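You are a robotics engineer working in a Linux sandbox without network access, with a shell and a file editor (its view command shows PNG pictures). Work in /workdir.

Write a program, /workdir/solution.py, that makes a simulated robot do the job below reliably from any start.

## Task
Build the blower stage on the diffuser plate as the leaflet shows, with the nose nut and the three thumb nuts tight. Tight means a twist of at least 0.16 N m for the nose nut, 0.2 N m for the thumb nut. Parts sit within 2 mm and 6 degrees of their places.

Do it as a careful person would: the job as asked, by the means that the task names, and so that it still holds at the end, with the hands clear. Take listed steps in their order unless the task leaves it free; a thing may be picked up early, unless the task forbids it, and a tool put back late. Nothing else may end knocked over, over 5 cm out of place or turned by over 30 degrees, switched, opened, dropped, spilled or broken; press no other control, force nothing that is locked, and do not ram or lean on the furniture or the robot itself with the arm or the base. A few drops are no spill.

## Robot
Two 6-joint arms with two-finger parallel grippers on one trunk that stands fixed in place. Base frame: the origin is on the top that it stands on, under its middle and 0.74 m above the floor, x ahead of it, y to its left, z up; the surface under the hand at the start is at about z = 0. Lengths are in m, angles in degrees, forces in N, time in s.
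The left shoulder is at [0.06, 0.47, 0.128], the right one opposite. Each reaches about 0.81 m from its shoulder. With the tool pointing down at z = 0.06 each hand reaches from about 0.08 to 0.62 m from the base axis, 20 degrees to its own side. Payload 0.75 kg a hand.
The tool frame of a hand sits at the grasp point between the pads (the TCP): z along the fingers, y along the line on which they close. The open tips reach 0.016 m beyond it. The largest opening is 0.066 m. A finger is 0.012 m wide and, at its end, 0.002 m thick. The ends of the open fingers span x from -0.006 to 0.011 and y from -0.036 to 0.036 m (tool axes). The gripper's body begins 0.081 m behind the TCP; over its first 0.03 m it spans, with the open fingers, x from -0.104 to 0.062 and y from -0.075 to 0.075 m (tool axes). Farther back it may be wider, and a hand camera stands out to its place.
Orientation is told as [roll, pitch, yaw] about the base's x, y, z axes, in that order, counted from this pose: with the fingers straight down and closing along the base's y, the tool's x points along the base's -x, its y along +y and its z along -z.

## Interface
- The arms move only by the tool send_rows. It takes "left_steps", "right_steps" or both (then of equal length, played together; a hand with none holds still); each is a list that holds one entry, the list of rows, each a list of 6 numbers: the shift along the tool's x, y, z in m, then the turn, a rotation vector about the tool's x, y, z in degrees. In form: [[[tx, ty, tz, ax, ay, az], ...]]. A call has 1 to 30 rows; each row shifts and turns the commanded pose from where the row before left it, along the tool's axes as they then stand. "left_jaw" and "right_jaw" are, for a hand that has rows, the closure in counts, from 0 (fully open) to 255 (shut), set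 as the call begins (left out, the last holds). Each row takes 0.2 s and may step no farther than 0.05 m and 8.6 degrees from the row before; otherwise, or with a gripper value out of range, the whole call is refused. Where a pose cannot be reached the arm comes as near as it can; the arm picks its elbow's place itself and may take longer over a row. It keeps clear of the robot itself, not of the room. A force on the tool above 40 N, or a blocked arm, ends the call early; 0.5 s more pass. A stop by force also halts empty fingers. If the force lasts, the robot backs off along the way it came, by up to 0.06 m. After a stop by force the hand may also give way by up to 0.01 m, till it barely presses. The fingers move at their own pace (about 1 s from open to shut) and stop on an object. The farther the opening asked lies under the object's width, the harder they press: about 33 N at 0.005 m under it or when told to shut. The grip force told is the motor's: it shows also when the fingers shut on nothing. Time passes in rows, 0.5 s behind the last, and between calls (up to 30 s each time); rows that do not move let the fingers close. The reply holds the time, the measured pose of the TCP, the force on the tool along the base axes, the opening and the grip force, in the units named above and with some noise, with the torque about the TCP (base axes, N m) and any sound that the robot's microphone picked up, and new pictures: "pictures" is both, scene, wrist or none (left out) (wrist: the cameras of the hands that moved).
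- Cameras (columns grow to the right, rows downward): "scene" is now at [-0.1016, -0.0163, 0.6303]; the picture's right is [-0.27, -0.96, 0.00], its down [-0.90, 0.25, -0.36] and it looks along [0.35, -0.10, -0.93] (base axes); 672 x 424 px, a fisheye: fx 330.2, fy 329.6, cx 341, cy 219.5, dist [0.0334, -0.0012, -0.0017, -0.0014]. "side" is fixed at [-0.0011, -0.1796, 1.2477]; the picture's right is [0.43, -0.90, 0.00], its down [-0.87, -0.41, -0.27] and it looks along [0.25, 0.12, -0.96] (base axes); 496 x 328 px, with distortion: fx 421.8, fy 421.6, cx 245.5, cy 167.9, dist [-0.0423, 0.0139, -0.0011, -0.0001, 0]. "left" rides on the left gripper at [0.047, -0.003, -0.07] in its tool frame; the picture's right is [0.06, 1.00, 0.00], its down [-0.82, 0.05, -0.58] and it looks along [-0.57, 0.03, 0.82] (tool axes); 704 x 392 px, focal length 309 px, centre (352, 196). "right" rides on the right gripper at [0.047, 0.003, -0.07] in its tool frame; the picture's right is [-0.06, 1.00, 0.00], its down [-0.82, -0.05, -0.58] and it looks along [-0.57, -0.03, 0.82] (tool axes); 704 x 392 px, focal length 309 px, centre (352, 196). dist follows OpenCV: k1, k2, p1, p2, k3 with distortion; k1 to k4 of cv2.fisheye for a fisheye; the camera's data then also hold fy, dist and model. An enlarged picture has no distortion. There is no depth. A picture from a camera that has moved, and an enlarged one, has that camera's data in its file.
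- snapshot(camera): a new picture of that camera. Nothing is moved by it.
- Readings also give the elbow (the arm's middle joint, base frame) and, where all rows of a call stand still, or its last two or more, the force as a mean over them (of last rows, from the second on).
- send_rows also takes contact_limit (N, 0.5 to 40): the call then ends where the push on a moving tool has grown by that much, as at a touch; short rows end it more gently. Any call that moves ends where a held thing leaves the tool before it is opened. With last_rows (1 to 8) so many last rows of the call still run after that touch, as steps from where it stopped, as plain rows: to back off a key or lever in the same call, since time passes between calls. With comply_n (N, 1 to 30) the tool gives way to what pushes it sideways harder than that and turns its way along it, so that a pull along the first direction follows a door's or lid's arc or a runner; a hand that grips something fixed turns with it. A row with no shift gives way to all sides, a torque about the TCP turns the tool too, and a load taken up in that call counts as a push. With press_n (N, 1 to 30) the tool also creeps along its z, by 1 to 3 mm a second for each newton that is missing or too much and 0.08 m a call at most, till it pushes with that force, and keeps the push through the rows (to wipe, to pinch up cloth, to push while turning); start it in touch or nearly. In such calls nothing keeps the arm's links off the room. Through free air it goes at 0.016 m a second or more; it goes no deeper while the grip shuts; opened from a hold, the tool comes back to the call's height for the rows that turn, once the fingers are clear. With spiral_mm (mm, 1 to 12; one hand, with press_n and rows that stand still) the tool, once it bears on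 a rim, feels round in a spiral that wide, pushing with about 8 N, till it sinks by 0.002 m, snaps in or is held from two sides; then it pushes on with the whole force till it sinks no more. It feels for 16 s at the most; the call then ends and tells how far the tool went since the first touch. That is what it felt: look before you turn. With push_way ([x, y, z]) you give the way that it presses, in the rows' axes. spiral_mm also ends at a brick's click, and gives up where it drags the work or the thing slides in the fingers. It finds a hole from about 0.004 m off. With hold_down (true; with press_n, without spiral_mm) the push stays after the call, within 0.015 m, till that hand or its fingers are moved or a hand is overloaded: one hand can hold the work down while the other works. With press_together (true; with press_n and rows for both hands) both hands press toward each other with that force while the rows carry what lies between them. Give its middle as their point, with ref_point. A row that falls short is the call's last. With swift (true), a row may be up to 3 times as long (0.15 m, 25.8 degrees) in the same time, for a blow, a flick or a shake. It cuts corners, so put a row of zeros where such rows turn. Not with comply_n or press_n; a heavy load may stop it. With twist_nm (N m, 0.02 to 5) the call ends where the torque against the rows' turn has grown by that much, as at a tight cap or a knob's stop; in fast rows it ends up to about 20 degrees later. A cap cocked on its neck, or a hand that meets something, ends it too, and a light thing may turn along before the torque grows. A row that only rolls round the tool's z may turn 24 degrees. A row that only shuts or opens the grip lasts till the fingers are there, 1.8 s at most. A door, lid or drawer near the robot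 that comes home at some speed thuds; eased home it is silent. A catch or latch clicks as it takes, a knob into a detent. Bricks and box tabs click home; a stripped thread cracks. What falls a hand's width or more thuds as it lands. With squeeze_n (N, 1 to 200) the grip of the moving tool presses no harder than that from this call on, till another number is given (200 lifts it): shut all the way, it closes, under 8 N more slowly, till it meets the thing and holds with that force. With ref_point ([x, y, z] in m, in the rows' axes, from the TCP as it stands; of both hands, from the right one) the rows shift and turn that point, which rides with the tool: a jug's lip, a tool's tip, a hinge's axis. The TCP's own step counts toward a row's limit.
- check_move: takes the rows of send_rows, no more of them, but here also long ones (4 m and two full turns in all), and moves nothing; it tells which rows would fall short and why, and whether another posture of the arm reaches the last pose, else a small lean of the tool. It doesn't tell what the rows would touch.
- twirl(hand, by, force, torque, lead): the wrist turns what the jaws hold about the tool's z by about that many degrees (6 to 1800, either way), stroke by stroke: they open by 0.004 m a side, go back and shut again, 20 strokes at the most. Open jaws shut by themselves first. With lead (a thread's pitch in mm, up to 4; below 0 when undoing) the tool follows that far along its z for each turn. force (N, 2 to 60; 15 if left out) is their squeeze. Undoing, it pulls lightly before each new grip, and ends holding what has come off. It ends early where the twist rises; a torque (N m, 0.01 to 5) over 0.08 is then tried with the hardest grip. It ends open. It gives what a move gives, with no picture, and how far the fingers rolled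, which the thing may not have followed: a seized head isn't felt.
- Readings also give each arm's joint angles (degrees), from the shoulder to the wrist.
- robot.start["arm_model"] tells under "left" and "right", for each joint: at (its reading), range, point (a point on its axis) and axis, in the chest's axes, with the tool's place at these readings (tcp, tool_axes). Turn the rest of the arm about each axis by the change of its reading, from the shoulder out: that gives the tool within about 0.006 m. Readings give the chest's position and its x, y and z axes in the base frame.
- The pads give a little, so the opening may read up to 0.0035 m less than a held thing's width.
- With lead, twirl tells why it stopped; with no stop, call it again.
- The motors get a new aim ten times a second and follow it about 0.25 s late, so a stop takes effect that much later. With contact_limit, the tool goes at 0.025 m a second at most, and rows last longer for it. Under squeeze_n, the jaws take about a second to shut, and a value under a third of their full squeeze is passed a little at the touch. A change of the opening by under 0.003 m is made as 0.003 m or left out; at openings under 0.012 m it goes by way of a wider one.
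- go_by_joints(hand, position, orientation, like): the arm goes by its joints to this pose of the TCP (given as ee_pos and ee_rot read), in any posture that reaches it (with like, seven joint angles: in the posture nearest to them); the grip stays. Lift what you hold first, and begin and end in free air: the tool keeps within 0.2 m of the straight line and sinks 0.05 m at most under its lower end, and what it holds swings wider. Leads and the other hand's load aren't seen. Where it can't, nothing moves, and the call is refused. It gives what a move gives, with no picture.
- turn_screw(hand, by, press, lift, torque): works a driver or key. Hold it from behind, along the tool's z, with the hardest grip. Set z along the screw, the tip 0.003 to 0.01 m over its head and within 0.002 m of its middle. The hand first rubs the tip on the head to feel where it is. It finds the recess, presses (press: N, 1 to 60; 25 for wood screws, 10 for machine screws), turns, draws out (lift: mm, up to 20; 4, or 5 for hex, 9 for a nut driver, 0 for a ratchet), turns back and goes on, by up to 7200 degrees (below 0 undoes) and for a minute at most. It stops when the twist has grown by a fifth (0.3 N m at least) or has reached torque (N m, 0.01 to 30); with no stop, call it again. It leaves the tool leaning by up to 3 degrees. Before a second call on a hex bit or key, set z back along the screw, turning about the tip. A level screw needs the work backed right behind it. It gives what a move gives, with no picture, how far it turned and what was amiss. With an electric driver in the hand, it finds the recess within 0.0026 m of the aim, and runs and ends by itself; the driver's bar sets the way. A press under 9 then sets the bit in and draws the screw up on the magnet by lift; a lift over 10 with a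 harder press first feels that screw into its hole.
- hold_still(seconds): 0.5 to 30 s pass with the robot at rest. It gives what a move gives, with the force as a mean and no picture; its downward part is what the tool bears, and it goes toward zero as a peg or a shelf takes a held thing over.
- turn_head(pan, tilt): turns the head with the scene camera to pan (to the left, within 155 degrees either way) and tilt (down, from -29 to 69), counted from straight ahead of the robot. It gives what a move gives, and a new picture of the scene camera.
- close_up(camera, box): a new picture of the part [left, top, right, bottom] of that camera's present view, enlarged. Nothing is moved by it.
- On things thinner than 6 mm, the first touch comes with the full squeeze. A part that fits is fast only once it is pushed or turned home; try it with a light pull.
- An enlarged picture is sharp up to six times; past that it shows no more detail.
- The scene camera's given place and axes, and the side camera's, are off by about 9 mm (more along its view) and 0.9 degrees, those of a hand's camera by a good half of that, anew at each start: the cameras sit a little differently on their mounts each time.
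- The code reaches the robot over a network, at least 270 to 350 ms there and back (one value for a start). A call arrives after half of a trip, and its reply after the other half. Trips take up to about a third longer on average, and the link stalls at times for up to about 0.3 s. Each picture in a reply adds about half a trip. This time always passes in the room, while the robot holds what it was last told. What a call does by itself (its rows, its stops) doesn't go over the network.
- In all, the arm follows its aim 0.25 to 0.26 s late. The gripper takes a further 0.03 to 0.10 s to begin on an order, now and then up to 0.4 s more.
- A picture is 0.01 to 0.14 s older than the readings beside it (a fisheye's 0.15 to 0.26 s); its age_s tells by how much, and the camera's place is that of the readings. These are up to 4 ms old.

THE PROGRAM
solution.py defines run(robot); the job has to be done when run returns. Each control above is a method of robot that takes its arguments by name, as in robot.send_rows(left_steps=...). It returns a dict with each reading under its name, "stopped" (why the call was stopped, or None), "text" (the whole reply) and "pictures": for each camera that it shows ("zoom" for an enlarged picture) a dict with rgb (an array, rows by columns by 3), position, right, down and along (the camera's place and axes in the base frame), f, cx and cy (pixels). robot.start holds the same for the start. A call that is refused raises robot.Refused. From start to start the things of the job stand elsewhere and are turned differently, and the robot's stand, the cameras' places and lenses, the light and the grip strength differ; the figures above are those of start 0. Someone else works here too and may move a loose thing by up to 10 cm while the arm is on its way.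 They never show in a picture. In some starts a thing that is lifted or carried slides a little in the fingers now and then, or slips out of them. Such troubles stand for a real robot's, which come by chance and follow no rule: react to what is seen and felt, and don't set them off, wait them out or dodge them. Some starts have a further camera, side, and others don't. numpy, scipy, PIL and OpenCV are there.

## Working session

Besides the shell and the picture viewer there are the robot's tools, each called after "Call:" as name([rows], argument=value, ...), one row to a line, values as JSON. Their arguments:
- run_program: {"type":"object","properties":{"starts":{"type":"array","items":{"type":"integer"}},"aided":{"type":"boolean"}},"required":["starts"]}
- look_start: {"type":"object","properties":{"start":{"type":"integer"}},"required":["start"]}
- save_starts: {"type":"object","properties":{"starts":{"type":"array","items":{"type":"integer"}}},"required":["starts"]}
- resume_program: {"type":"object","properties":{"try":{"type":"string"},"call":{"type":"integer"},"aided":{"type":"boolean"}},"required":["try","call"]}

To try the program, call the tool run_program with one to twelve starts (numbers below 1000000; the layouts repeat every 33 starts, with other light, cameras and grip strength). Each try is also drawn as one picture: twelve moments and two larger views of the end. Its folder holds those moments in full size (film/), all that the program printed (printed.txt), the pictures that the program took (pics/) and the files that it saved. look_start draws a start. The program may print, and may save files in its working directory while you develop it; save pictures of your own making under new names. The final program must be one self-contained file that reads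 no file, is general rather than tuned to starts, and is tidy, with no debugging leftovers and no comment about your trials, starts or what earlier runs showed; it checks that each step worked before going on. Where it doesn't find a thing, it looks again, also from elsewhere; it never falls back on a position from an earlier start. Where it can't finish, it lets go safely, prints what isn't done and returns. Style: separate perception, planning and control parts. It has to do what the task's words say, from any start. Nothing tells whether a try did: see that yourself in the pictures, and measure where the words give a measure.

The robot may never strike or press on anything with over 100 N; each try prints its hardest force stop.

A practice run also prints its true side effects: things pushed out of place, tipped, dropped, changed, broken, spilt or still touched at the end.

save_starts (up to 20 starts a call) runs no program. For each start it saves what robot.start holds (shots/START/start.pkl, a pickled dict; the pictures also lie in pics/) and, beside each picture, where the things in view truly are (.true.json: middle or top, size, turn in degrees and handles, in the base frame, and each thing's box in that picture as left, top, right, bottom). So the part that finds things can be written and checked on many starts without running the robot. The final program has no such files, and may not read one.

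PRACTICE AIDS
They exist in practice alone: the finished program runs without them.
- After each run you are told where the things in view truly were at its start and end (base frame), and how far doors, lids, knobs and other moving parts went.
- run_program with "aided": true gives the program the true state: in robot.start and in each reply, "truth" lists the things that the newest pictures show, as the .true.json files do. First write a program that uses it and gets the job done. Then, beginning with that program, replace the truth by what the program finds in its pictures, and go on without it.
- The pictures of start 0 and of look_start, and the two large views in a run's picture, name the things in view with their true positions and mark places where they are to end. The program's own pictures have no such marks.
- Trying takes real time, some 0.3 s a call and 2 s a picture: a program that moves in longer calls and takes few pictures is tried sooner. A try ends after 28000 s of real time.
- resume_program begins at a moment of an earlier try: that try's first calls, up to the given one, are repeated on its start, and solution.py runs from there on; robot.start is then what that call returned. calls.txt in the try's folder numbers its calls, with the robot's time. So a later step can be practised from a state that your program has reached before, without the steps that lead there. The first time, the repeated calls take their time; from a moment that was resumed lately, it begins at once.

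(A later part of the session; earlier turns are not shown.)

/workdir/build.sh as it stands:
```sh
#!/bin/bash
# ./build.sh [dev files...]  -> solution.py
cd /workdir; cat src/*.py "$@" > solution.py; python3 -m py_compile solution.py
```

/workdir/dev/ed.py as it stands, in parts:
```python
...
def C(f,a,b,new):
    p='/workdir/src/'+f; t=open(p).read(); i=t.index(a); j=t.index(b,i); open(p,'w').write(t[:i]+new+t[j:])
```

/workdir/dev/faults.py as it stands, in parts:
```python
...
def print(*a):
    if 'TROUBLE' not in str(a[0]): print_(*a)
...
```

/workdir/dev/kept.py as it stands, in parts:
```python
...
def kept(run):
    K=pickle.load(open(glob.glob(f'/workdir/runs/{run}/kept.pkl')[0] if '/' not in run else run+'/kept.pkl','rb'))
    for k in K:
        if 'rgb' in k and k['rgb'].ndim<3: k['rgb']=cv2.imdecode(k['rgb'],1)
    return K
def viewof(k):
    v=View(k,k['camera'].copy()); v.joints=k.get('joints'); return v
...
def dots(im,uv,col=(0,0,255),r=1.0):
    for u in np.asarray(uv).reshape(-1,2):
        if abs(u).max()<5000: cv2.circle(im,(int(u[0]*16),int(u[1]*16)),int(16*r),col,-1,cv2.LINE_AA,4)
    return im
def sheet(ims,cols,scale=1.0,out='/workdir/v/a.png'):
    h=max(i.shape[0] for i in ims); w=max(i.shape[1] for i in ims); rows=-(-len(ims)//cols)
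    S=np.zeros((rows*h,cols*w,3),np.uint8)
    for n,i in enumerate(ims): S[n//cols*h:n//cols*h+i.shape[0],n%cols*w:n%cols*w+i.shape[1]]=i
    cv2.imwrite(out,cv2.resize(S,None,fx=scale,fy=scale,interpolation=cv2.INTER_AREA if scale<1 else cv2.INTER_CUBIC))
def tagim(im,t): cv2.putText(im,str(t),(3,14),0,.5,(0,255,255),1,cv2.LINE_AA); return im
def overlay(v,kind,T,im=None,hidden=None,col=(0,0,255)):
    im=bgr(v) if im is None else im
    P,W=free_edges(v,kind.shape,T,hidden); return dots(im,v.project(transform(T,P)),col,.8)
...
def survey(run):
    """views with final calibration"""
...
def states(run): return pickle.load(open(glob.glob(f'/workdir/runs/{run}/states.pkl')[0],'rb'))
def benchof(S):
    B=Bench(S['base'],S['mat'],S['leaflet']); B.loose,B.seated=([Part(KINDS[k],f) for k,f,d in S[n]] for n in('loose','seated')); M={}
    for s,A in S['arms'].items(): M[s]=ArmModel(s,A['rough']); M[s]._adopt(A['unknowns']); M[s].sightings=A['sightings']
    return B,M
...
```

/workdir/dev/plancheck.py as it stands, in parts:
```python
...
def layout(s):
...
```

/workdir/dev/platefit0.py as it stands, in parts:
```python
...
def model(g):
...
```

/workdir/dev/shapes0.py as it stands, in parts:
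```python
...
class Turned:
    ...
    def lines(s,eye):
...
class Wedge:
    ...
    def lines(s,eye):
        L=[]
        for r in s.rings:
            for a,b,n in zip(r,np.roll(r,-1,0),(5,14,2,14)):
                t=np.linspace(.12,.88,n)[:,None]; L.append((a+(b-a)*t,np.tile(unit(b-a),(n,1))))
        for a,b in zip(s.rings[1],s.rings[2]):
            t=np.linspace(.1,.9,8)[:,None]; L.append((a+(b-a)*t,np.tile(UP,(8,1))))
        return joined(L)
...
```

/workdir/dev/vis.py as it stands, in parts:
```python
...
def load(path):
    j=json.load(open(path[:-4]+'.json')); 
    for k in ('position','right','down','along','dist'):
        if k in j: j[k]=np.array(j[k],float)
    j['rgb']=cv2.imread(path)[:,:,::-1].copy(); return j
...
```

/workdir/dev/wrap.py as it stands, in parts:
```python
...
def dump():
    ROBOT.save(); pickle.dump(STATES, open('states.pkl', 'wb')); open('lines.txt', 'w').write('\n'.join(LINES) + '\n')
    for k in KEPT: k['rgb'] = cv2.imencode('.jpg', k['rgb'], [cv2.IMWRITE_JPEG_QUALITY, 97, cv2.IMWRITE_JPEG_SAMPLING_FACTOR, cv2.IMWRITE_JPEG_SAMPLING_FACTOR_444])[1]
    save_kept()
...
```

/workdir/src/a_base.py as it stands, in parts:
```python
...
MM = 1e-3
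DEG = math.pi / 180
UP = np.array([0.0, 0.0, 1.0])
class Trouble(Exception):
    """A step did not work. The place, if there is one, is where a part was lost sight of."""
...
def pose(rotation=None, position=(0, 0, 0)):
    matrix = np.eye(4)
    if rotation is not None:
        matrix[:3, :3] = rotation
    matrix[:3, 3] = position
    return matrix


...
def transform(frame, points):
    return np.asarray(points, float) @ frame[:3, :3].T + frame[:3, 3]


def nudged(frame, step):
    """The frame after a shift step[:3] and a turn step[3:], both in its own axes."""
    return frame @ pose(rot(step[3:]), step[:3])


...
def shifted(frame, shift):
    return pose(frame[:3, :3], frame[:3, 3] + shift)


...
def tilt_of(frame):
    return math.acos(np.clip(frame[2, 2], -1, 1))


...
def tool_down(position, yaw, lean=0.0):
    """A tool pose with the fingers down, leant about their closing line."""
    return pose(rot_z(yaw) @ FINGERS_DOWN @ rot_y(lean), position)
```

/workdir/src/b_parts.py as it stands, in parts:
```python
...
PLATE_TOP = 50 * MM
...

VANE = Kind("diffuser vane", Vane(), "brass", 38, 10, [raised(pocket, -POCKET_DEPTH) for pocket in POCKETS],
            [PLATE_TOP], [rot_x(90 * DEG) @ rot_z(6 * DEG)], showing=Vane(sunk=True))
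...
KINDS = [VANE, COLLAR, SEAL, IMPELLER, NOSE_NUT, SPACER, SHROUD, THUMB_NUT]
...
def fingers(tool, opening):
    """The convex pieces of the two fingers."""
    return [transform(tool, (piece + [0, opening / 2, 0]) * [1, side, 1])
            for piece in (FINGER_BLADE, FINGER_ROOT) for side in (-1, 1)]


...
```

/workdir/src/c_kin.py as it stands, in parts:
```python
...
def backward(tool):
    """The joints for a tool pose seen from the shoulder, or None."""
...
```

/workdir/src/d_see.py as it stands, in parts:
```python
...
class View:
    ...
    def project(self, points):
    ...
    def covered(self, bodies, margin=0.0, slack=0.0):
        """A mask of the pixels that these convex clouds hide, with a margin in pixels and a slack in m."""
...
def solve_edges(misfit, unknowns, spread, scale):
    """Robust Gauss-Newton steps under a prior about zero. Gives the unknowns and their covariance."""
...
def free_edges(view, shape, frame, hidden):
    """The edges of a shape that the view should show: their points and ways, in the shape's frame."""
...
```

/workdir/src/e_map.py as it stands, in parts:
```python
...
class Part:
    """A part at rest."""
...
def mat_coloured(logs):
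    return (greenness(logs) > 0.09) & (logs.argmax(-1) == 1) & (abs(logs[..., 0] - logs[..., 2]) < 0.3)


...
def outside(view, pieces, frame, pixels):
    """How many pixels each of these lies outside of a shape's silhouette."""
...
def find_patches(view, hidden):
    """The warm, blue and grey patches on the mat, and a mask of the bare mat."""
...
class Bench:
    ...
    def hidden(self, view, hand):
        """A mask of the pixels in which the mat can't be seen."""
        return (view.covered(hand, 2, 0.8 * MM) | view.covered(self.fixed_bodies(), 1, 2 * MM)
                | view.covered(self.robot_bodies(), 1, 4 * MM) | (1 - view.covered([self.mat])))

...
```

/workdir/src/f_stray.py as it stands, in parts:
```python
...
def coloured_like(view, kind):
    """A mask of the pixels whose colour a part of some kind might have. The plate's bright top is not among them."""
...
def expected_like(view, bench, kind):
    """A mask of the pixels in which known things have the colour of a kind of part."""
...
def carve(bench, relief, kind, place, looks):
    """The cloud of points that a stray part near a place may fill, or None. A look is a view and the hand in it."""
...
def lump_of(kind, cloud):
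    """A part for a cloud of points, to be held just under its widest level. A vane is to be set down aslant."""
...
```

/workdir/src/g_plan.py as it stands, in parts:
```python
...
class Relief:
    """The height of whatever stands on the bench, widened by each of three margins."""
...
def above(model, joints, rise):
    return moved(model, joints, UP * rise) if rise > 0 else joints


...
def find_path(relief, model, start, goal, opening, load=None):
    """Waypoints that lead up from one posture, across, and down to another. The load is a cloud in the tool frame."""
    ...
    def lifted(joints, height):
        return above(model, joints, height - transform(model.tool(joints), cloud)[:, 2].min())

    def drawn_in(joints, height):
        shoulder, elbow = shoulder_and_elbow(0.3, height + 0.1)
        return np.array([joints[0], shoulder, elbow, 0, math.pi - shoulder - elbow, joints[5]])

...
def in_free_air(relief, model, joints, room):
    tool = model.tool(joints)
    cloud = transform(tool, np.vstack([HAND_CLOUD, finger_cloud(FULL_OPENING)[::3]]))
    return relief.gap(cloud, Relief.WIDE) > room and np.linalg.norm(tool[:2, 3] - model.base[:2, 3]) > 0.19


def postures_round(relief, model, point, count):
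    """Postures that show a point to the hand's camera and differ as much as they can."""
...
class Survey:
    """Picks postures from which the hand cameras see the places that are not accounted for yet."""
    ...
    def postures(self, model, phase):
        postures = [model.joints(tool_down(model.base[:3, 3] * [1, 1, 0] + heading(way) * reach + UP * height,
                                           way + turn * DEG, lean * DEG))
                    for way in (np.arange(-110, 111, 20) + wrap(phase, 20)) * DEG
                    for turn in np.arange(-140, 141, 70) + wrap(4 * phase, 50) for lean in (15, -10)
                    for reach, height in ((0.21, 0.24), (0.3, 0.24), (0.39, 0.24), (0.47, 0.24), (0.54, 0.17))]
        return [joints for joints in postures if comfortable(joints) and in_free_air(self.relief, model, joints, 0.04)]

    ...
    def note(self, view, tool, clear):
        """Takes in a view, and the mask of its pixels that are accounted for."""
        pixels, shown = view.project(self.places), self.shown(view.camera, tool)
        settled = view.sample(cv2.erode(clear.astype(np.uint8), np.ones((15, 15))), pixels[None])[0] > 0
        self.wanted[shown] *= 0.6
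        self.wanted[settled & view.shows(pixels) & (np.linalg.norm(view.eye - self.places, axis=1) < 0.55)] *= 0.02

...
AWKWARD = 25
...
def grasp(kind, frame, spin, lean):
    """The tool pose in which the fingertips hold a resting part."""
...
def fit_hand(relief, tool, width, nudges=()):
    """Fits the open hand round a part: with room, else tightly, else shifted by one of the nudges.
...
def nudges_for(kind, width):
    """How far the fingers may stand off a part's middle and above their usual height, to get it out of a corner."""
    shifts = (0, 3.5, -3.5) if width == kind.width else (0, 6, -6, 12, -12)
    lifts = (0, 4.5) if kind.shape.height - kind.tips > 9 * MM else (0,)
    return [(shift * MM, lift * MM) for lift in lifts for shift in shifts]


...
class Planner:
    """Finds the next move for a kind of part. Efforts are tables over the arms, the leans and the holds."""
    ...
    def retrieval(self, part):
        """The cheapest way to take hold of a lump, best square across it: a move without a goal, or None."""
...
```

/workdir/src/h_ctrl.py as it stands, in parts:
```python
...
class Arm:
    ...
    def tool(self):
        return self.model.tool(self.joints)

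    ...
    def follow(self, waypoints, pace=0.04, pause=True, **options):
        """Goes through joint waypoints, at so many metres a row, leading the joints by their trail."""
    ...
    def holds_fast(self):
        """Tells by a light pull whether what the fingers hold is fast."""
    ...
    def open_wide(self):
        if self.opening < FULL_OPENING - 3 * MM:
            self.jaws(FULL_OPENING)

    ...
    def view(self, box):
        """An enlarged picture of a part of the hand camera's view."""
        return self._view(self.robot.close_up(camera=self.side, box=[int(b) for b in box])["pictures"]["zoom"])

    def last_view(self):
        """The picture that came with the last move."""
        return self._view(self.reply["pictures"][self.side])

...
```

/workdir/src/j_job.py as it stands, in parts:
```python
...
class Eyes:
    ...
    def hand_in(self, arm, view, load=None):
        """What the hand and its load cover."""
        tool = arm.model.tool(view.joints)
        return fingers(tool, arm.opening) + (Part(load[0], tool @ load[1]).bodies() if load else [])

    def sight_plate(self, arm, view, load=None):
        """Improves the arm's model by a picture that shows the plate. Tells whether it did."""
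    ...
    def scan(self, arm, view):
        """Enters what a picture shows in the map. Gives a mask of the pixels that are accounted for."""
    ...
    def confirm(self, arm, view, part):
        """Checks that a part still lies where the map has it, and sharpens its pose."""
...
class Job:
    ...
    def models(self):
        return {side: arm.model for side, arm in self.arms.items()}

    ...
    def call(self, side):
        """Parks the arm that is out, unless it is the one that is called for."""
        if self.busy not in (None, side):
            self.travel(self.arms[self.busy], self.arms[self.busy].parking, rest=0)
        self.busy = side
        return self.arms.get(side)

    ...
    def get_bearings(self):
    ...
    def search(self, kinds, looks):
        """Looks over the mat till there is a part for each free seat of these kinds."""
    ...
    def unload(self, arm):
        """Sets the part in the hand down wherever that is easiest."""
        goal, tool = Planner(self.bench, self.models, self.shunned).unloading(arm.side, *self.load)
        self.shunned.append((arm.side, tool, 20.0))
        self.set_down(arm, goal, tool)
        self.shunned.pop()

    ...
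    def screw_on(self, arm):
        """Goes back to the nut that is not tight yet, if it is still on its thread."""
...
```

View /workdir/v/a.png

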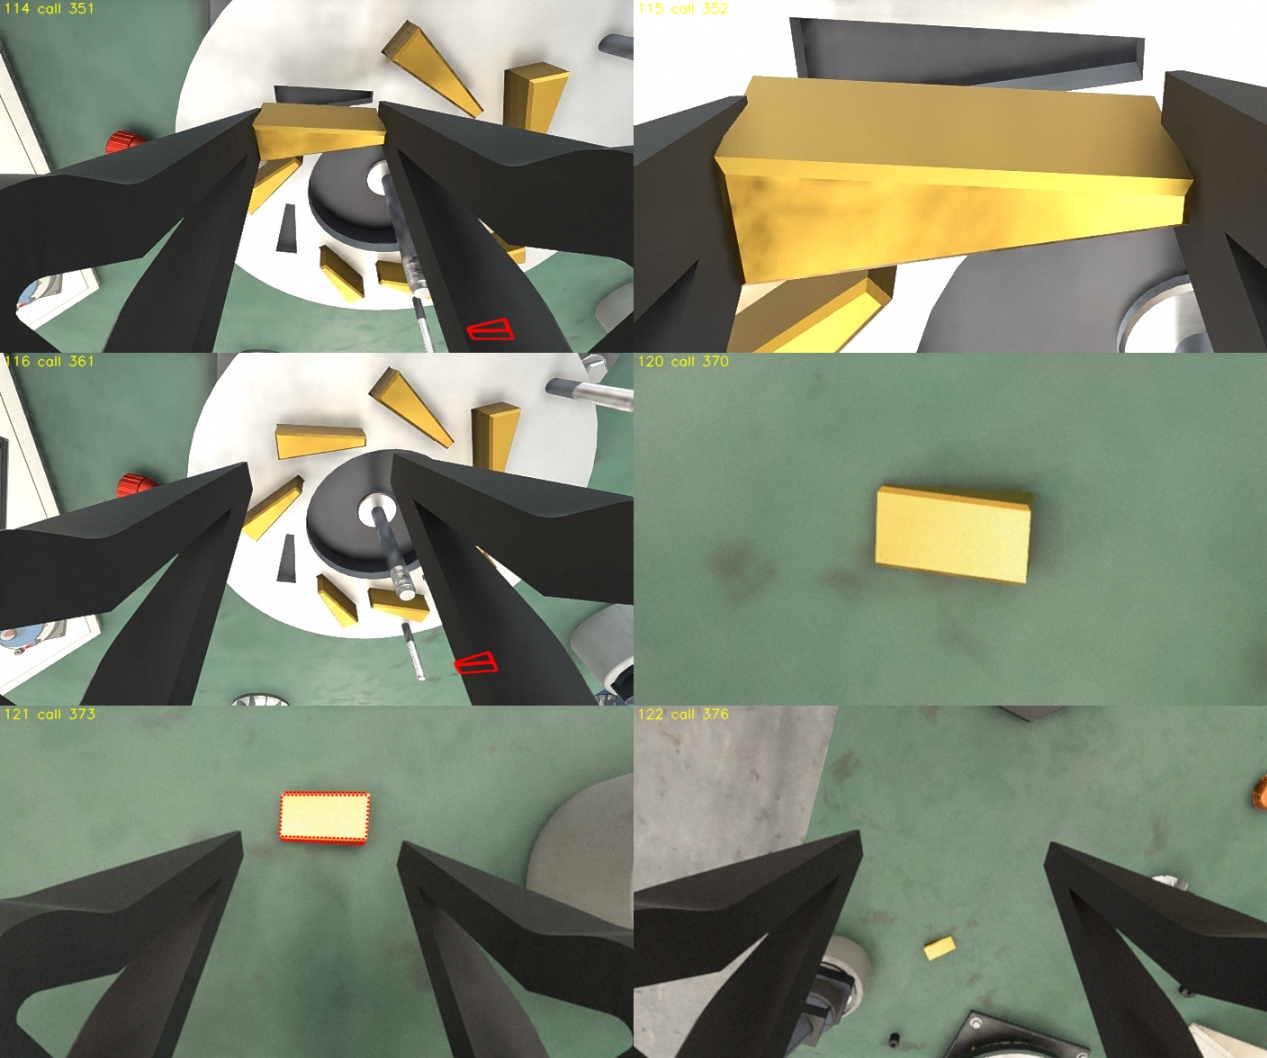

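```bash
cd /workdir && cat > dev/d2.py <<'EOF'
exec(open('/workdir/dev/kept.py').read())
K=kept('040_start8')
S=states('040_start8')
for i in (117,121,124):
    k=K[i]; v=viewof(k); B,M=benchof(S[k['state']-1][1])
    hid=B.hidden(v,fingers(k['tool'],k['opening']))
    P,bare=find_patches(v,hid)
    p=[Part(VANE,f) for kk,f,_ in k['loose'] if kk==0 and f[1,3]>.1][0]
    m=v.covered([transform(p.frame,VANE.shape.hull)])>0
    logs=np.log(cv2.GaussianBlur(v.rgb,(0,0),.7)+6); mat=mat_coloured(logs)&(hid==0); ty=np.median(logs[mat],0)
    print(i,np.percentile(v.rgb[m],[10,50,90],axis=0).tolist(),np.exp(ty)-6,'bare',bare[m].mean(),'mat',mat[m].mean(),np.percentile(((logs-ty)[...,0]-(logs-ty)[...,2])[m],[10,50,90]),[(q.colour,q.box) for q in P])
EOF
python3 dev/d2.py
```

```text
117 [[187.0, 156.0, 85.0], [240.0, 236.0, 172.0], [244.0, 239.0, 181.0]] [121.688 142.994 120.781] bare 0.996673442986509 mat 0.013121419330992423 [0.269 0.315 0.607] []
121 [[213.30000000000007, 175.0, 91.0], [252.0, 247.0, 181.0], [255.0, 251.0, 192.0]] [128.071 150.443 127.239] bare 0.9981664833149981 mat 0.004767143381004767 [0.262 0.312 0.618] []
124 [[218.0, 179.0, 93.0], [246.0, 242.0, 177.0], [250.0, 245.0, 187.0]] [125.036 146.947 124.169] bare 0.9970204841713222 mat 0.005400372439478585 [0.263 0.31  0.663] []
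```

```bash
cd /workdir && cat dev/ed.py && cat > /tmp/e1.py <<'EOF'
exec(open('/workdir/dev/ed.py').read())
S('e_map.py','''    warm, blue = logs[..., 0] - logs[..., 2] > 0.42, logs[..., 2] - logs[..., 0] > 0.36
    labels = cv2.connectedComponents((warm | (view.rgb[..., 0] > 225) & (hidden == 0)).astype(np.uint8))[1]
''','''    warmth, glare = logs[..., 0] - logs[..., 2], (view.rgb[..., 0] > 225) & (hidden == 0)
    warm, blue = warmth > np.where(glare, 0.24, 0.42), warmth < -0.36
    labels = cv2.connectedComponents((warm | glare).astype(np.uint8))[1]
''')
S('e_map.py',"return patches, (blind == 0) & ~(warm | blue | grey)","return patches, (blind == 0) & ~(warm | blue | grey | glare)")
S('g_plan.py','''    for detour in (False, True):
        for height in (0.06, 0.08, 0.11, 0.14, 0.18, 0.24):
            ends = lifted(start, height), lifted(goal, height)
            stops = [ends[0], *(drawn_in(end, height) for end in ends if detour), ends[1]]
''','''    def swung_ahead(joints, _):
        return joints * [0.5, 1, 1, 1, 1, 1]

    for detour in (None, drawn_in, swung_ahead):
        for height in (0.06, 0.08, 0.11, 0.14, 0.18, 0.24):
            ends = lifted(start, height), lifted(goal, height)
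            stops = [ends[0], *(detour(end, height) for end in ends if detour), ends[1]]
''')
EOF
cp -r src /tmp/src_old; python3 /tmp/e1.py; cat > dev/pathtest.py <<'EOF'
exec(open('/workdir/dev/plancheck.py').read().split("if __name__")[0])
from multiprocessing import Pool
def job(s):
    B,M,P=layout(s); rel=Relief(B); rng=np.random.default_rng(s); out=[]
    sv=Survey(B,M,None,0)
    for side,m in M.items():
        Q=[q for sd,q,_ in sv.choices if sd==side]; R=postures_round(rel,m,UP*PLATE_TOP,12)
        for pl in ([.05,.05,.05],[-.06,-.04,.05],[-.15,.1,0]): R+=postures_round(rel,m,np.array(pl),5)
        park=backward(tool_down([0.19, 0.03 if side == "left" else -0.03, 0.12], 0))
        Q=[Q[i] for i in rng.choice(len(Q),25)]+R
        for q in Q:
            o=Q[rng.integers(len(Q))]
            out.append((find_path(rel,m,q,o,.066) is not None, find_path(rel,m,q,park,.066) is not None, find_path(rel,m,park,q,.066) is not None))
            if not out[-1][1]: print(s,side,np.degrees(q).round(),(m.tool(q)[:3,3]/MM).round())
    return np.array(out)
with Pool(4) as p: R=np.vstack(p.map(job,range(0,33,2)))
print(len(R),(~R).sum(0))
EOF
nproc; time python3 dev/pathtest.py | tail -30
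```

```text
def S(f,a,b):
    p='/workdir/src/'+f; t=open(p).read(); assert t.count(a)==1,(f,a,t.count(a)); open(p,'w').write(t.replace(a,b))
def C(f,a,b,new):
    p='/workdir/src/'+f; t=open(p).read(); i=t.index(a); j=t.index(b,i); open(p,'w').write(t[:i]+new+t[j:])
2
1768 [1 0 0]
real	0m42.356s
user	1m19.306s
sys	0m0.380s
```

```bash
cd /workdir && cat > /tmp/e2.py <<'EOF'
exec(open('/workdir/dev/ed.py').read())
C('j_job.py','    def path(self, arm, goal):','    def call(self, side):','''    def free_way(self, arm, goal):
        cloud = self.load and transform(self.load[1], np.vstack(self.load[0].shape.tiers))
        return find_path(Relief(self.bench), arm.model, arm.joints, goal, round(arm.opening, 3), cloud)

    def path(self, arm, goal):
        path = self.free_way(arm, goal)
        if path is None:
            raise Trouble(f"no free way was found for the {arm.side} arm")
        return path

    def travel(self, arm, goal, **options):
        arm.follow(self.path(arm, goal), 0.03 if self.load else 0.04, **options)

    def look_from(self, arm, goal):
        self.travel(arm, goal, pictures="wrist")
        return arm.last_view()

    def views(self, side, postures):
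        """Takes a picture, with the fingers wide open, from each of these postures that there is a free way to."""
        for joints in postures:
            arm = self.call(side)
            arm.open_wide()
            if self.free_way(arm, joints) is not None:
                yield self.look_from(arm, joints)

''')
C('j_job.py','            postures = postures_round(Relief(self.bench), self.call(side).model','            if len(arm.model.sightings) < 4','''            postures = postures_round(Relief(self.bench), arm.model, UP * PLATE_TOP, 12)
            postures[1:7] = sorted(postures[1:7], key=lambda joints: joints[5])
            for view in self.views(side, postures):
                if self.eyes.sight_plate(arm, view) and len(arm.model.sightings) >= 7:
                    break
''')
C('j_job.py','''            arm = self.call(side)
            arm.open_wide()
            if find_path(survey.relief''','    def find_stray','''            for view in self.views(side, [joints]):
                survey.note(view, self.arms[side].tool, self.eyes.scan(self.arms[side], view))

''')
C('j_job.py','''            for joints in postures_round(relief, self.models[side], place, 5):''','        cloud = carve(','''            for view in self.views(side, postures_round(relief, self.models[side], place, 5)):
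                looks.append((view, self.eyes.hand_in(self.arms[side], view)))
''')
S('j_job.py','''            if joints is not None and in_free_air(relief, arm.model, joints, 0.025):
''','''            if joints is not None and in_free_air(relief, arm.model, joints, 0.025) and self.free_way(arm, joints):
''')
S('j_job.py','''        view = self.look_from(arm, approach)
        if not kind.rough:
            self.eyes.confirm(arm, view, part)
        self.shunned.append((arm.side, planned, 3.0))
''','''        self.shunned.append((arm.side, planned, 3.0))
        view = self.look_from(arm, approach)
        if not kind.rough:
            self.eyes.confirm(arm, view, part)
''')
S('j_job.py','''            raise Trouble(f"the fingers missed the {kind.name}", part.middle)
''','''            raise Trouble(f"the fingers missed the {kind.name}", part.middle)
        if kind.rough and arm.holds_fast():
            raise Trouble(f"the fingers took hold of something fixed beside the {kind.name}", part.middle)
''')
C('j_job.py','''        if self.load:
            arm.follow([above(arm.model, arm.joints, 25 * MM)], 0.015, rest=0)
            self.unload(arm)''','''        elif Relief''','''        if self.load:
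            load, self.load = self.load, None
            arm.follow([above(arm.model, arm.joints, 25 * MM)], 0.015, rest=0)
            self.load = load
            self.unload(arm)
''')
S('j_job.py','''        """Gets the hand clear after a trouble, with nothing in it."""''','''        """Gets the hand clear after a trouble, with nothing in it. What can't be lifted is let go the next time."""''')
S('j_job.py','''                if self.slack:
                    self.screw_on(''','''                if not self.searches:
                    self.search(KINDS, 40)
                if self.slack:
                    self.screw_on(''')
S('j_job.py','''        self.get_bearings()
        self.search(KINDS, 40)
''','''        self.get_bearings()
''')
C('g_plan.py','def nudges_for(kind, width):','class Move:','''def nudges_for(kind, width):
    """How far the fingers may stand off a part's middle and above their usual height, to get it out of a corner."""
    shifts = (0, 3.5, -3.5) if width == kind.width or kind.rough else (0, 6, -6, 12, -12)
    spare = (kind.shape.height - kind.tips) / MM
    lifts = np.arange(0, max(spare - 4, 2), 1.5) if kind.rough else (0, 4.5) if spare > 9 else (0,)
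    return [(shift * MM, lift * MM) for lift in lifts for shift in shifts]


''')
S('g_plan.py','''    ways += [(shifted(tool, sideways * shift + UP * lift), play * MM, Relief.TIGHT, AWKWARD + 8 - play)
             for play in (8, 5) for shift, lift in nudges]
''','''    ways += sorted(((shifted(tool, sideways * shift + UP * lift), play * MM, Relief.TIGHT,
                     AWKWARD + 8 - play + 0.6 * lift / MM) for play in (8, 5) for shift, lift in nudges),
                   key=lambda way: way[3])
''')
EOF
python3 /tmp/e2.py && ./build.sh && python3 dev/lint.py; for s in 1 9 18 21 22 26 4; do echo "== $s"; grep "DROP\|LUMP\|RETR\|TROUBLE\|KIND" runs/040_start$s/lines.txt | grep -v "dev drop" | cut -c1-170 | sed 's/np.float64//g; s/array//g; s/diffuser vane//' | awk '/arm was stopped/{n++; next} {if(n)print "   stops x" n; n=0; print}' | head -24; done
```

```text
stored, never read set()
unknown attrs ['CELL', 'CORNER', 'FLOOR', 'MARGINS', 'OFFSETS', 'ROOMY', 'Refused', 'SHARP', 'SIZE', 'SPREAD', 'STAGE', 'TIGHT', 'WIDE', 'as_euler', 'as_matrix', 'as_rotvec', 'cached_property', 'check_move', 'equations', 'from_euler', 'from_matrix', 'go_by_joints', 'hold_still', 'lru_cache', 'send_rows', 'start', 'turn_head', 'vertices', 'x']
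lines 2407 long []
== 1
   374 #157 DROP  [ -8.  88. 107.]
   504 #219 DROP  [-27.  55. 111.]
   636 #251 LUMP  hint [-27.  54. 138.] (([-28.,  47.,  43.]), 'yaw', 27, 'size', ([23., 40., 23.]), 'tips', (2.5)) v 84 94 state 11
   636 #251 RETRIEVAL None
   748 #279 LUMP  hint [-28.  47.  55.] (([-27.,  47.,  46.]), 'yaw', 31, 'size', ([22., 40., 20.]), 'tips', 1.5) v 106 116 state 13
   748 #279 RETRIEVAL ('right', 'lean', 0, 'spin', 90, 'w', 23, 'cost', (27.3))
   926 #359 DROP  [  3.  26. 140.]
  1037 #387 LUMP  hint [  4.  28. 167.] (([15., 24., 32.]), 'yaw', 14, 'size', ([38., 26., 30.]), 'tips', (7.0)) v 137 147 state 20
  1037 #387 RETRIEVAL ('right', 'lean', -7, 'spin', 18, 'w', 34, 'cost', (37.3))
  1062 #397 TROUBLE the fingers missed the 
  1175 #423 LUMP  hint [15. 24. 47.] (([16., 18., 32.]), 'yaw', 73, 'size', ([28., 43., 18.]), 'tips', 1.5) v 157 167 state 22
  1175 #423 RETRIEVAL ('right', 'lean', -3, 'spin', 342, 'w', 45, 'cost', (35.3))
   stops x10
  1351 #501 LUMP  hint [10. 14. 82.] (([17., 20., 32.]), 'yaw', 68, 'size', ([28., 43., 16.]), 'tips', 1.5) v 181 191 state 24
  1351 #501 RETRIEVAL ('right', 'lean', -3, 'spin', 342, 'w', 47, 'cost', (35.6))
   stops x1
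  1507 #542 LUMP  hint [10. 12. 71.] (([18., 19., 32.]), 'yaw', 72, 'size', ([28., 43., 16.]), 'tips', 1.5) v 200 210 state 26
  1507 #542 RETRIEVAL ('right', 'lean', -3, 'spin', 342, 'w', 45, 'cost', (35.4))
  1767 #658 DROP  [ 10.  17. 138.]
  1905 #691 LUMP  hint [ 14.  15. 163.] (([21.,  5., 32.]), 'yaw', 14, 'size', ([38., 27., 20.]), 'tips', (4.0)) v 239 249 state 35
  1905 #691 RETRIEVAL ('right', 'lean', 0, 'spin', 0, 'w', 28, 'cost', (4.8))
  2066 #766 KIND  done lacks False
== 9
   209 #65 TROUBLE the  is no longer where it was
   392 #163 DROP  [  3.  70. 135.]
   513 #224 DROP  [  8.  67. 134.]
   653 #258 LUMP  hint [  9.  67. 161.] (([38., 56., 50.]), 'yaw', 6, 'size', ([22., 38., 10.]), 'tips', 1.5) v 88 98 state 13
   653 #258 RETRIEVAL ('right', 'lean', 0, 'spin', 0, 'w', 39, 'cost', (28.9))
   668 #263 TROUBLE the fingers missed the 
   841 #302 LUMP  hint [38. 56. 55.] (([39., 43., 50.]), 'yaw', 90, 'size', ([39., 24., 13.]), 'tips', 1.5) v 110 120 state 15
   841 #302 RETRIEVAL ('right', 'lean', 0, 'spin', 0, 'w', 24, 'cost', (27.4))
  1004 #368 DROP  [-67. -39. 112.]
  1167 #441 DROP  [-44.  53. 110.]
  1286 #470 LUMP  hint [-39.  52. 132.] (([30., 13., 32.]), 'yaw', 18, 'size', ([20., 43., 27.]), 'tips', 1.5) v 150 160 state 26
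  1286 #470 RETRIEVAL ('right', 'lean', 33, 'spin', 180, 'w', 44, 'cost', (34.9))
== 18
   394 #157 DROP  [-10. -58.  81.]
   506 #182 LUMP  hint [-12. -60. 107.] (([ 14., -71.,  50.]), 'yaw', 53, 'size', ([14., 22., 36.]), 'tips', 1.5) v 75 85 state 7
   506 #182 RETRIEVAL ('left', 'lean', 0, 'spin', 270, 'w', 14, 'cost', (26.4))
   694 #279 DROP  [-60. -21. 112.]
   826 #310 LUMP  hint [-56. -22. 137.] (([-15.,  14.,  32.]), 'yaw', 14, 'size', ([42., 27., 20.]), 'tips', 1.5) v 107 117 state 14
   826 #310 RETRIEVAL ('left', 'lean', 12, 'spin', 288, 'w', 46, 'cost', (35.7))
== 21
   310 #153 DROP  [ 40.  33. 111.]
   444 #185 LUMP  hint [ 43.  31. 139.] (([ 12., -19.,  32.]), 'yaw', 76, 'size', ([43., 24., 18.]), 'tips', (2.5)) v 64 74 state 7
   444 #185 RETRIEVAL ('right', 'lean', 0, 'spin', 18, 'w', 32, 'cost', (34.1))
== 22
   338 #143 DROP  [ 37.  -2. 139.]
   445 #172 LUMP  hint [ 34.  -5. 165.] (([-2., 27., 32.]), 'yaw', 15, 'size', ([42., 29., 15.]), 'tips', 1.5) v 73 83 state 7
   445 #172 RETRIEVAL ('left', 'lean', 12, 'spin', 270, 'w', 42, 'cost', (29.4))
== 26
   309 #143 DROP  [ 16.  85. 110.]
   429 #172 LUMP  hint [ 13.  80. 137.] (([20., 77., 50.]), 'yaw', 59, 'size', ([14., 38., 22.]), 'tips', 1.5) v 63 73 state 7
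   429 #172 RETRIEVAL ('left', 'lean', 0, 'spin', 270, 'w', 15, 'cost', (26.5))
   558 #242 DROP  [ 65.  14. 136.]
   676 #271 LUMP  hint [ 63.  12. 160.] (([-18.,  17.,  32.]), 'yaw', 59, 'size', ([42., 25., 21.]), 'tips', 1.5) v 93 103 state 13
   676 #271 RETRIEVAL ('left', 'lean', 12, 'spin', 270, 'w', 43, 'cost', (29.6))
== 4
   143 #48 TROUBLE the  is no longer where it was
   319 #145 DROP  [-28. 321.  61.]
   422 #203 DROP  [ 63.   8. 110.]
   540 #232 LUMP  hint [ 62.   8. 135.] (([ 77., -35.,  50.]), 'yaw', 72, 'size', ([21., 39., 12.]), 'tips', 1.5) v 76 86 state 13
   540 #232 RETRIEVAL ('right', 'lean', 0, 'spin', 90, 'w', 22, 'cost', (27.2))
   714 #306 DROP  [-11.  40. 140.]
   842 #336 LUMP  hint [ -8.  40. 164.] (([-3., 24., 32.]), 'yaw', 90, 'size', ([39., 27., 26.]), 'tips', (5.5)) v 107 117 state 20
   842 #336 RETRIEVAL ('right', 'lean', -7, 'spin', 0, 'w', 27, 'cost', (4.8))
  1064 #442 DROP  [-51. -17. 111.]
  1188 #472 LUMP  hint [-55. -14. 135.] (([-47.,   7.,  42.]), 'yaw', 38, 'size', ([42., 21., 24.]), 'tips', (4.0)) v 145 155 state 29
  1188 #472 RETRIEVAL None
  1300 #497 LUMP  hint [-47.   7.  55.] (([-47.,   6.,  43.]), 'yaw', 36, 'size', ([41., 23., 23.]), 'tips', (5.5)) v 164 174 state 31
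  1300 #497 RETRIEVAL ('left', 'lean', 0, 'spin', 270, 'w', 41, 'cost', (29.1))
  1406 #547 KIND  done lacks False
```

```bash
cd /workdir && cat > dev/lumps.py <<'EOF'
exec(open('/workdir/dev/kept.py').read())
def cases(runs):
    for run in runs:
        K=kept(run); S=states(run)
        for line in open(f'/workdir/runs/{run}/lines.txt'):
            if ' LUMP ' in line:
                w=line.split(); a,b,st=int(w[-4]),int(w[-3]),int(w[-1]); s=S[st][1]
                B,M=benchof(s); looks=[(viewof(k),fingers(k['tool'],k['opening'])) for k in K[a:b]]
                yield run,st,B,M,KINDS[s['kind']],s['hint'],looks
if __name__=='__main__':
    import os
    runs=sorted(os.path.basename(p) for p in glob.glob('/workdir/runs/04[0]_*')+glob.glob('/workdir/runs/039_*'))
    out=[]
    for run,st,B,M,kind,hint,looks in cases(runs):
        if kind is not VANE: continue
        rel=Relief(B); place=hint*[1,1,0]+UP*min(rel.height(hint,2),PLATE_TOP)
        c=carve(B,rel,kind,place,looks)
        if c is None: continue
        L=lump_of(kind,c); print(run,st,(L.frame[:3,3]/MM).round(),(np.ptp(L.kind.shape.hull,axis=0)/MM).round(),flush=True)
        out.append((run,st,c))
    pickle.dump(out,open('/tmp/clouds.pkl','wb'))
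EOF
time python3 dev/lumps.py
```

```text
039_start13 5 [69. 69. 46.] [24. 21. 13.]
039_start3 8 [ 54. 159.   0.] [39. 22. 21.]
040_start1 11 [-28.  47.  43.] [23. 40. 23.]
040_start1 13 [-27.  47.  46.] [22. 41. 20.]
040_start1 20 [15. 24. 32.] [38. 26. 30.]
040_start1 22 [16. 17. 32.] [27. 43. 18.]
040_start1 24 [17. 20. 32.] [28. 44. 16.]
040_start1 26 [18. 19. 32.] [28. 44. 16.]
040_start1 35 [21.  5. 32.] [38. 28. 20.]
040_start11 7 [-48.  -8.  43.] [23. 41. 20.]
040_start11 9 [-49.  -8.  45.] [24. 41. 18.]
040_start14 7 [-15.  18.  32.] [49. 26. 20.]
040_start14 9 [-14.  19.  32.] [42. 24. 18.]
040_start18 7 [ 14. -71.  50.] [14. 22. 36.]
040_start18 14 [-14.  14.  32.] [42. 27. 20.]
040_start21 7 [ 12. -19.  32.] [43. 24. 18.]
040_start22 7 [-3. 26. 32.] [28. 44. 15.]
040_start26 7 [20. 77. 50.] [14. 38. 22.]
040_start26 13 [-18.  17.  32.] [42. 26. 21.]
040_start4 13 [ 77. -35.  50.] [21. 39. 12.]
040_start4 20 [-3. 24. 32.] [39. 27. 27.]
040_start4 29 [-47.   7.  42.] [42. 21. 24.]
040_start4 31 [-47.   6.  43.] [41. 23. 23.]
040_start6 12 [-22. -12.  32.] [25. 42. 18.]
040_start6 14 [-23.  10.  32.] [45. 24. 18.]
040_start8 7 [-58.  57.  50.] [23. 39. 16.]
040_start8 14 [76. 40. 50.] [39. 22. 15.]
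040_start8 58 [-186.  177.    0.] [27.  3.  9.]
040_start9 13 [38. 56. 50.] [22. 38. 10.]
040_start9 15 [39. 43. 50.] [39. 24. 13.]
040_start9 26 [30. 13. 32.] [20. 43. 27.]
real	1m12.971s
user	1m5.054s
sys	0m7.918s
```

```bash
cd /workdir && cat > dev/retr.py <<'EOF'
exec(open('/workdir/dev/kept.py').read())
from scipy.ndimage import binary_erosion
import time
def erode(c):
    ij=np.round((c-c.min(0))/(1.5*MM)).astype(int)+1; g=np.zeros(ij.max(0)+2,bool); g[tuple(ij.T)]=1
    return c[binary_erosion(g,np.ones((3,3,1)) if 0 else np.array([[0,1,0],[1,1,1],[0,1,0]])[...,None])[tuple(ij.T)]]
for run,st,c in pickle.load(open('/tmp/clouds.pkl','rb')):
    B,M=benchof(states(run)[st][1]); o=[]
    for cl in (c,erode(c)):
        if len(cl)<20: continue
        t0=time.time(); L=lump_of(VANE,cl); B.loose.append(L); m=Planner(B,M,[]).retrieval(L)
        s=f"{(np.ptp(L.kind.shape.hull,axis=0)/MM).round()} t{L.kind.tips/MM:.0f} "
        if m:
            g=grasp(L.kind,L.frame,m.spin,m.lean); f=fit_hand(Relief(B,L),g,m.width,nudges_for(L.kind,m.width)); d=(f[0]-g)[:3,3]/MM
            s+=f"{m.side[0]} l{m.lean/DEG:.0f} s{m.spin/DEG:.0f} w{m.width/MM:.0f}/{f[1]/MM:.0f} sh{np.hypot(*d[:2]):.1f} up{d[2]:.1f} c{m.cost:.0f} {time.time()-t0:.0f}s"
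        B.loose.remove(L); o.append(s.ljust(58))
    print(run[4:],st,(L.frame[:3,3]/MM).round(),'|'.join(o),flush=True)
EOF
time python3 dev/retr.py
```

```text
start13 5 [69. 69. 48.] [24. 21. 13.] t2 l l0 s180 w22/30 sh0.0 up4.5 c30 0s      |[21. 18. 11.] t2 l l0 s180 w19/27 sh0.0 up3.0 c29 0s      
start3 8 [ 54. 155.   3.] [39. 22. 21.] t10 r l-19 s306 w44/52 sh0.0 up0.0 c16 0s   |[34. 19. 16.] t7 l l22 s126 w41/49 sh0.0 up0.0 c16 0s     
start1 11 [-28.  47.  48.] [23. 40. 23.] t3 l l-12 s270 w24/32 sh3.5 up6.0 c31 1s    |[19. 38. 18.] t2 l l-12 s270 w19/27 sh3.5 up3.0 c29 1s    
start1 13 [-27.  47.  48.] [22. 41. 20.] t2 r l22 s180 w42/50 sh3.5 up4.5 c33 1s     |[20. 38. 16.] t2 r l12 s0 w38/46 sh0.0 up3.0 c31 1s       
start1 20 [15. 24. 32.] [38. 26. 30.] t7 r l-12 s180 w27/35 sh3.5 up13.5 c36 1s   |[35. 23. 28.] t7 r l12 s0 w24/32 sh3.5 up13.5 c36 1s      
start1 22 [16. 17. 32.] [27. 43. 18.] t2 r l-19 s342 w45/50 sh3.5 up9.0 c44 1s    |[23. 40. 16.] t2 r l-26 s342 w42/50 sh3.5 up1.5 c38 1s    
start1 24 [17. 20. 32.] [28. 44. 16.] t2                                          |[25. 41. 15.] t2 r l-19 s342 w44/49 sh3.5 up9.0 c44 1s    
start1 26 [18. 19. 32.] [28. 44. 16.] t2                                          |[25. 41. 15.] t2                                          
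start1 35 [21.  4. 32.] [38. 28. 20.] t4 r l0 s0 w28/36 sh0.0 up0.0 c5 0s         |[36. 25. 18.] t4 r l0 s0 w26/34 sh0.0 up0.0 c5 0s         
start11 7 [-48.  -7.  46.] [23. 41. 20.] t3 r l0 s90 w23/31 sh0.0 up6.0 c31 1s       |[21. 39. 16.] t2 r l0 s90 w21/29 sh0.0 up4.5 c30 1s       
start11 9 [-49.  -8.  46.] [24. 41. 18.] t2 r l0 s90 w24/32 sh0.0 up4.5 c30 1s       |[21. 38. 16.] t2 r l0 s90 w21/29 sh0.0 up4.5 c30 1s       
start14 7 [-16.  16.  32.] [49. 26. 20.] t2 r l-26 s72 w51/56 sh3.5 up7.5 c45 1s     |[41. 24. 18.] t2 r l-19 s72 w40/48 sh3.5 up1.5 c36 1s     
start14 9 [-14.  19.  32.] [42. 24. 18.] t2 r l22 s198 w33/38 sh3.5 up1.5 c39 1s     |[38. 21. 16.] t2 r l12 s0 w21/26 sh3.5 up7.5 c35 1s       
start18 7 [ 14. -70.  50.] [14. 22. 36.] t2 l l0 s270 w14/22 sh0.0 up1.5 c27 1s      |[12. 19. 36.] t2 l l0 s270 w13/21 sh0.0 up1.5 c27 1s      
start18 14 [-15.  15.  32.] [42. 27. 20.] t2 l l22 s270 w43/51 sh3.5 up15.0 c39 1s    |[39. 24. 18.] t2 l l33 s288 w43/51 sh3.5 up1.5 c38 1s     
start21 7 [ 12. -19.  32.] [43. 24. 18.] t2 r l-19 s0 w25/33 sh3.5 up12.0 c35 1s     |[40. 21. 16.] t2 r l12 s180 w21/29 sh3.5 up6.0 c32 1s     
start22 7 [-3. 25. 32.] [28. 44. 15.] t2                                          |[40. 25. 15.] t2 r l-26 s90 w41/49 sh3.5 up1.5 c31 0s     
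start26 7 [20. 77. 50.] [14. 38. 22.] t2 l l0 s270 w15/23 sh0.0 up1.5 c27 0s      |[11. 35. 20.] t2 l l0 s270 w12/20 sh0.0 up1.5 c27 0s      
start26 13 [-18.  17.  32.] [42. 26. 21.] t2 r l22 s270 w43/51 sh0.0 up15.0 c39 1s    |[40. 23. 18.] t2 r l-26 s90 w40/45 sh3.5 up7.5 c38 1s     
start4 13 [ 77. -35.  50.] [21. 39. 12.] t2 r l0 s270 w23/31 sh0.0 up1.5 c28 0s      |[18. 37. 12.] t2 r l0 s90 w19/27 sh0.0 up1.5 c28 0s       
start4 20 [-3. 24. 32.] [39. 27. 27.] t6 r l-7 s0 w27/35 sh0.0 up0.0 c5 0s        |[36. 24. 26.] t6 r l-7 s0 w24/32 sh0.0 up0.0 c4 0s        
start4 29 [-47.   7.  43.] [42. 21. 24.] t4 l l0 s270 w43/51 sh0.0 up6.0 c33 1s      |[38. 19. 21.] t3 l l0 s270 w39/47 sh0.0 up6.0 c32 1s      
start4 31 [-47.   6.  45.] [41. 23. 23.] t6 l l0 s270 w41/49 sh0.0 up3.0 c31 1s      |[38. 19. 20.] t4 l l0 s270 w39/47 sh0.0 up3.0 c31 1s      
start6 12 [-22. -12.  32.] [25. 42. 18.] t2 r l22 s0 w43/48 sh3.5 up1.5 c34 1s       |[22. 40. 16.] t2 r l22 s0 w40/48 sh3.5 up1.5 c31 1s       
start6 14 [-23.   9.  32.] [45. 24. 18.] t2 r l-26 s72 w47/52 sh3.5 up7.5 c44 1s     |[42. 21. 16.] t2 r l22 s252 w42/50 sh3.5 up1.5 c37 1s     
start8 7 [-58.  57.  50.] [23. 39. 16.] t2 l l-12 s270 w24/32 sh3.5 up1.5 c29 1s    |[20. 36. 15.] t2 l l-12 s270 w21/29 sh3.5 up1.5 c28 1s    
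start8 14 [76. 40. 50.] [39. 22. 15.] t2 r l0 s0 w22/30 sh0.0 up1.5 c28 0s        |[37. 20. 13.] t2 r l0 s0 w20/28 sh0.0 up1.5 c28 0s        
start8 58 [-186.  177.    0.] [27.  3.  9.] t2 r l0 s0 w4/22 sh0.0 up0.0 c0 0s          
start9 13 [38. 57. 50.] [22. 38. 10.] t2 r l0 s0 w39/47 sh0.0 up1.5 c30 0s        |[19. 32.  9.] t2 r l0 s0 w33/41 sh0.0 up1.5 c29 0s        
start9 15 [39. 43. 50.] [39. 24. 13.] t2 r l0 s270 w39/47 sh0.0 up1.5 c30 0s      |[36. 21. 13.] t2 r l0 s270 w36/44 sh0.0 up1.5 c30 0s      
start9 26 [30. 13. 32.] [20. 43. 27.] t2 r l22 s180 w44/52 sh3.5 up15.0 c39 1s    |[17. 37. 24.] t2 r l22 s180 w38/46 sh3.5 up15.0 c39 1s    
real	0m38.927s
user	0m38.740s
sys	0m0.331s
```

```bash
cd /workdir && cat > /tmp/e3.py <<'EOF'
exec(open('/workdir/dev/ed.py').read())
S('f_stray.py','''def lump_of(kind, cloud):''','''def outline_of(view, bench, kind, hand, cloud):
    """The pixels at which a stray part, which fills about this cloud, stands out from other colours."""
    blind = view.covered(hand, 3, 1.5 * MM) | expected_like(view, bench, kind)
    patch = coloured_like(view, kind) & view.covered([cloud], 3) & (1 - blind)
    contours = cv2.findContours(patch, cv2.RETR_EXTERNAL, cv2.CHAIN_APPROX_NONE)[0]
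    pixels = max(contours, key=len, default=np.zeros((0, 1, 2), int))[::3, 0]
    return pixels[cv2.dilate(blind, np.ones((5, 5)))[pixels[:, 1], pixels[:, 0]] == 0].astype(float)


def trim(bench, kind, cloud, looks):
    """Lays the part's shape over its outlines. Gives what it fills of the cloud, or all of that if it doesn't fit."""
    outlines = [(view, outline_of(view, bench, kind, hand, cloud)) for view, hand in looks]
    centred = pose(None, -UP * kind.shape.height / 2)

    def misfit(frame):
        return np.concatenate([outside(view, kind.shape.pieces, frame @ centred, pixels) for view, pixels in outlines])

    def refined(frame):
        for scale in (3, 1.5, 0.7):
            frame = nudged(frame, solve_edges(lambda step: misfit(nudged(frame, step)), np.zeros(6),
                                              np.r_[[10 * MM] * 3, [1.0] * 3], scale)[0])
        return frame

    def cost(frame):
        return np.clip(misfit(frame), -2, 4).__pow__(2).mean()

    starts = [pose(turn, cloud.mean(0)) for turn in Rotation.random(300, 1).as_matrix()]
    best = min(map(refined, sorted(starts, key=lambda frame: abs(misfit(frame)).mean())[:10]), key=cost)
    faces = ConvexHull(transform(best @ centred, kind.shape.hull)).equations
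    inside = (cloud @ faces[:, :3].T + faces[:, 3]).max(1) < 0.6 * MM
    trim.last = best @ centred, cost(best), outlines, inside.sum() * (1.5 * MM) ** 3 / ConvexHull(kind.shape.hull).volume
    return cloud[inside]


def lump_of(kind, cloud):''')
EOF
python3 /tmp/e3.py; cat > dev/trimtest.py <<'EOF'
exec(open('/workdir/dev/lumps.py').read().split("if __name__")[0])
import time
C={(r,s):c for r,s,c in pickle.load(open('/tmp/clouds.pkl','rb'))}; out=[]; ims=[]
for run,st,B,M,kind,hint,looks in cases(sorted({r for r,s in C})):
    if (run,st) not in C: continue
    t0=time.time(); c=trim(B,kind,C[run,st],looks); f,cost,ol,share=trim.last
    print(run[4:],st,(transform(f,UP*.0105)/MM).round(1),'tilt',round(tilt_of(f)/DEG),'low',(transform(f,kind.shape.hull)[:,2].min()/MM).round(1),'cost',round(cost,2),'share',round(share,2),round(time.time()-t0,1),flush=True)
    out.append((run,st,c)); v,px=max(ol,key=lambda o:len(o[1])); im=overlay(v,kind,f); u=np.clip(v.project(f[:3,3]).astype(int),45,v.size-46)
    im=bgr(v)[u[1]-45:u[1]+45,u[0]-45:u[0]+45]; im=cv2.resize(im,None,fx=2.2,fy=2.2,interpolation=cv2.INTER_CUBIC)
    P,_=free_edges(v,kind.shape,f,None); dots(im,(v.project(transform(f,P))-u+45.5)*2.2-.5,r=.6); ims.append(tagim(im,f'{run[9:]} {st}'))
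sheet(ims,8); pickle.dump(out,open('/tmp/clouds2.pkl','wb'))
EOF
python3 dev/trimtest.py
```

```text
start13 5 [68.3 74.2 54.5] tilt 87 low 48.1 cost 1.71 share 0.5 1.4
start3 8 [ 54.5 159.1  12.7] tilt 84 low 3.8 cost 0.49 share 0.49 1.3
start1 11 [-27.3  45.8  54.4] tilt 88 low 49.5 cost 1.07 share 0.98 1.9
start1 13 [-27.2  46.1  54.6] tilt 87 low 49.3 cost 1.15 share 0.87 1.5
start1 20 [13.3 23.3 46.7] tilt 105 low 33.5 cost 3.49 share 1.2 1.5
start1 22 [16.1 18.  38.6] tilt 91 low 34.5 cost 3.02 share 1.18 1.4
start1 24 [15.9 20.4 38.3] tilt 93 low 33.4 cost 2.47 share 1.17 1.4
start1 26 [17.3 18.6 38.3] tilt 92 low 33.6 cost 2.52 share 1.19 1.4
start1 35 [22.1  3.2 41.2] tilt 91 low 28.9 cost 3.38 share 0.93 1.4
start11 7 [-47.5  -8.1  54.4] tilt 94 low 49.2 cost 1.61 share 1.15 1.8
start11 9 [-47.8  -8.1  54.4] tilt 87 low 49.8 cost 1.59 share 1.17 1.8
start14 7 [-15.4  15.7  40.7] tilt 88 low 36.3 cost 2.11 share 0.96 1.9
start14 9 [-15.   19.2  40.7] tilt 98 low 30.3 cost 1.82 share 1.0 1.5
start18 7 [ 14.1 -71.3  68.1] tilt 89 low 48.8 cost 1.08 share 1.0 1.9
start18 14 [-14.4  15.   41.5] tilt 82 low 29.3 cost 4.06 share 1.11 2.7
start21 7 [ 12.4 -17.3  39.9] tilt 94 low 33.9 cost 2.76 share 1.15 2.4
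start22 7 [-3.2 26.1 37.1] tilt 94 low 32.3 cost 3.59 share 1.11 2.6
start26 7 [21.1 78.7 61. ] tilt 179 low 50.2 cost 0.85 share 1.05 1.6
start26 13 [-17.5  16.7  37.9] tilt 83 low 32.8 cost 2.48 share 1.19 1.6
start4 13 [ 76.3 -34.7  54.1] tilt 85 low 49.3 cost 1.07 share 0.59 1.6
start4 20 [-4.  28.7 47.3] tilt 92 low 33.2 cost 2.13 share 1.13 1.5
start4 29 [-47.8   7.7  54.5] tilt 90 low 49.8 cost 0.91 share 1.06 1.5
start4 31 [-47.6   7.9  54.2] tilt 95 low 48.9 cost 0.95 share 1.0 1.4
start6 12 [-22.2 -11.2  38.9] tilt 81 low 32.3 cost 3.3 share 1.18 1.3
start6 14 [-22.7   9.2  38.2] tilt 95 low 32.9 cost 1.63 share 1.13 1.3
start8 7 [-58.3  57.   54.7] tilt 88 low 50.3 cost 0.69 share 1.16 1.5
start8 14 [76.3 40.1 54.1] tilt 94 low 49.4 cost 0.43 share 1.11 1.4
start8 58 [-189.6  169.8    2.4] tilt 29 low -15.7 cost 3.05 share 0.06 1.5
start9 13 [38.5 59.9 54.8] tilt 91 low 49.8 cost 3.49 share 0.48 1.3
start9 15 [39.7 42.6 54.1] tilt 91 low 49.4 cost 1.17 share 0.62 1.1
start9 26 [28.1 14.6 40.7] tilt 22 low 29.8 cost 4.0 share 0.66 1.2
```

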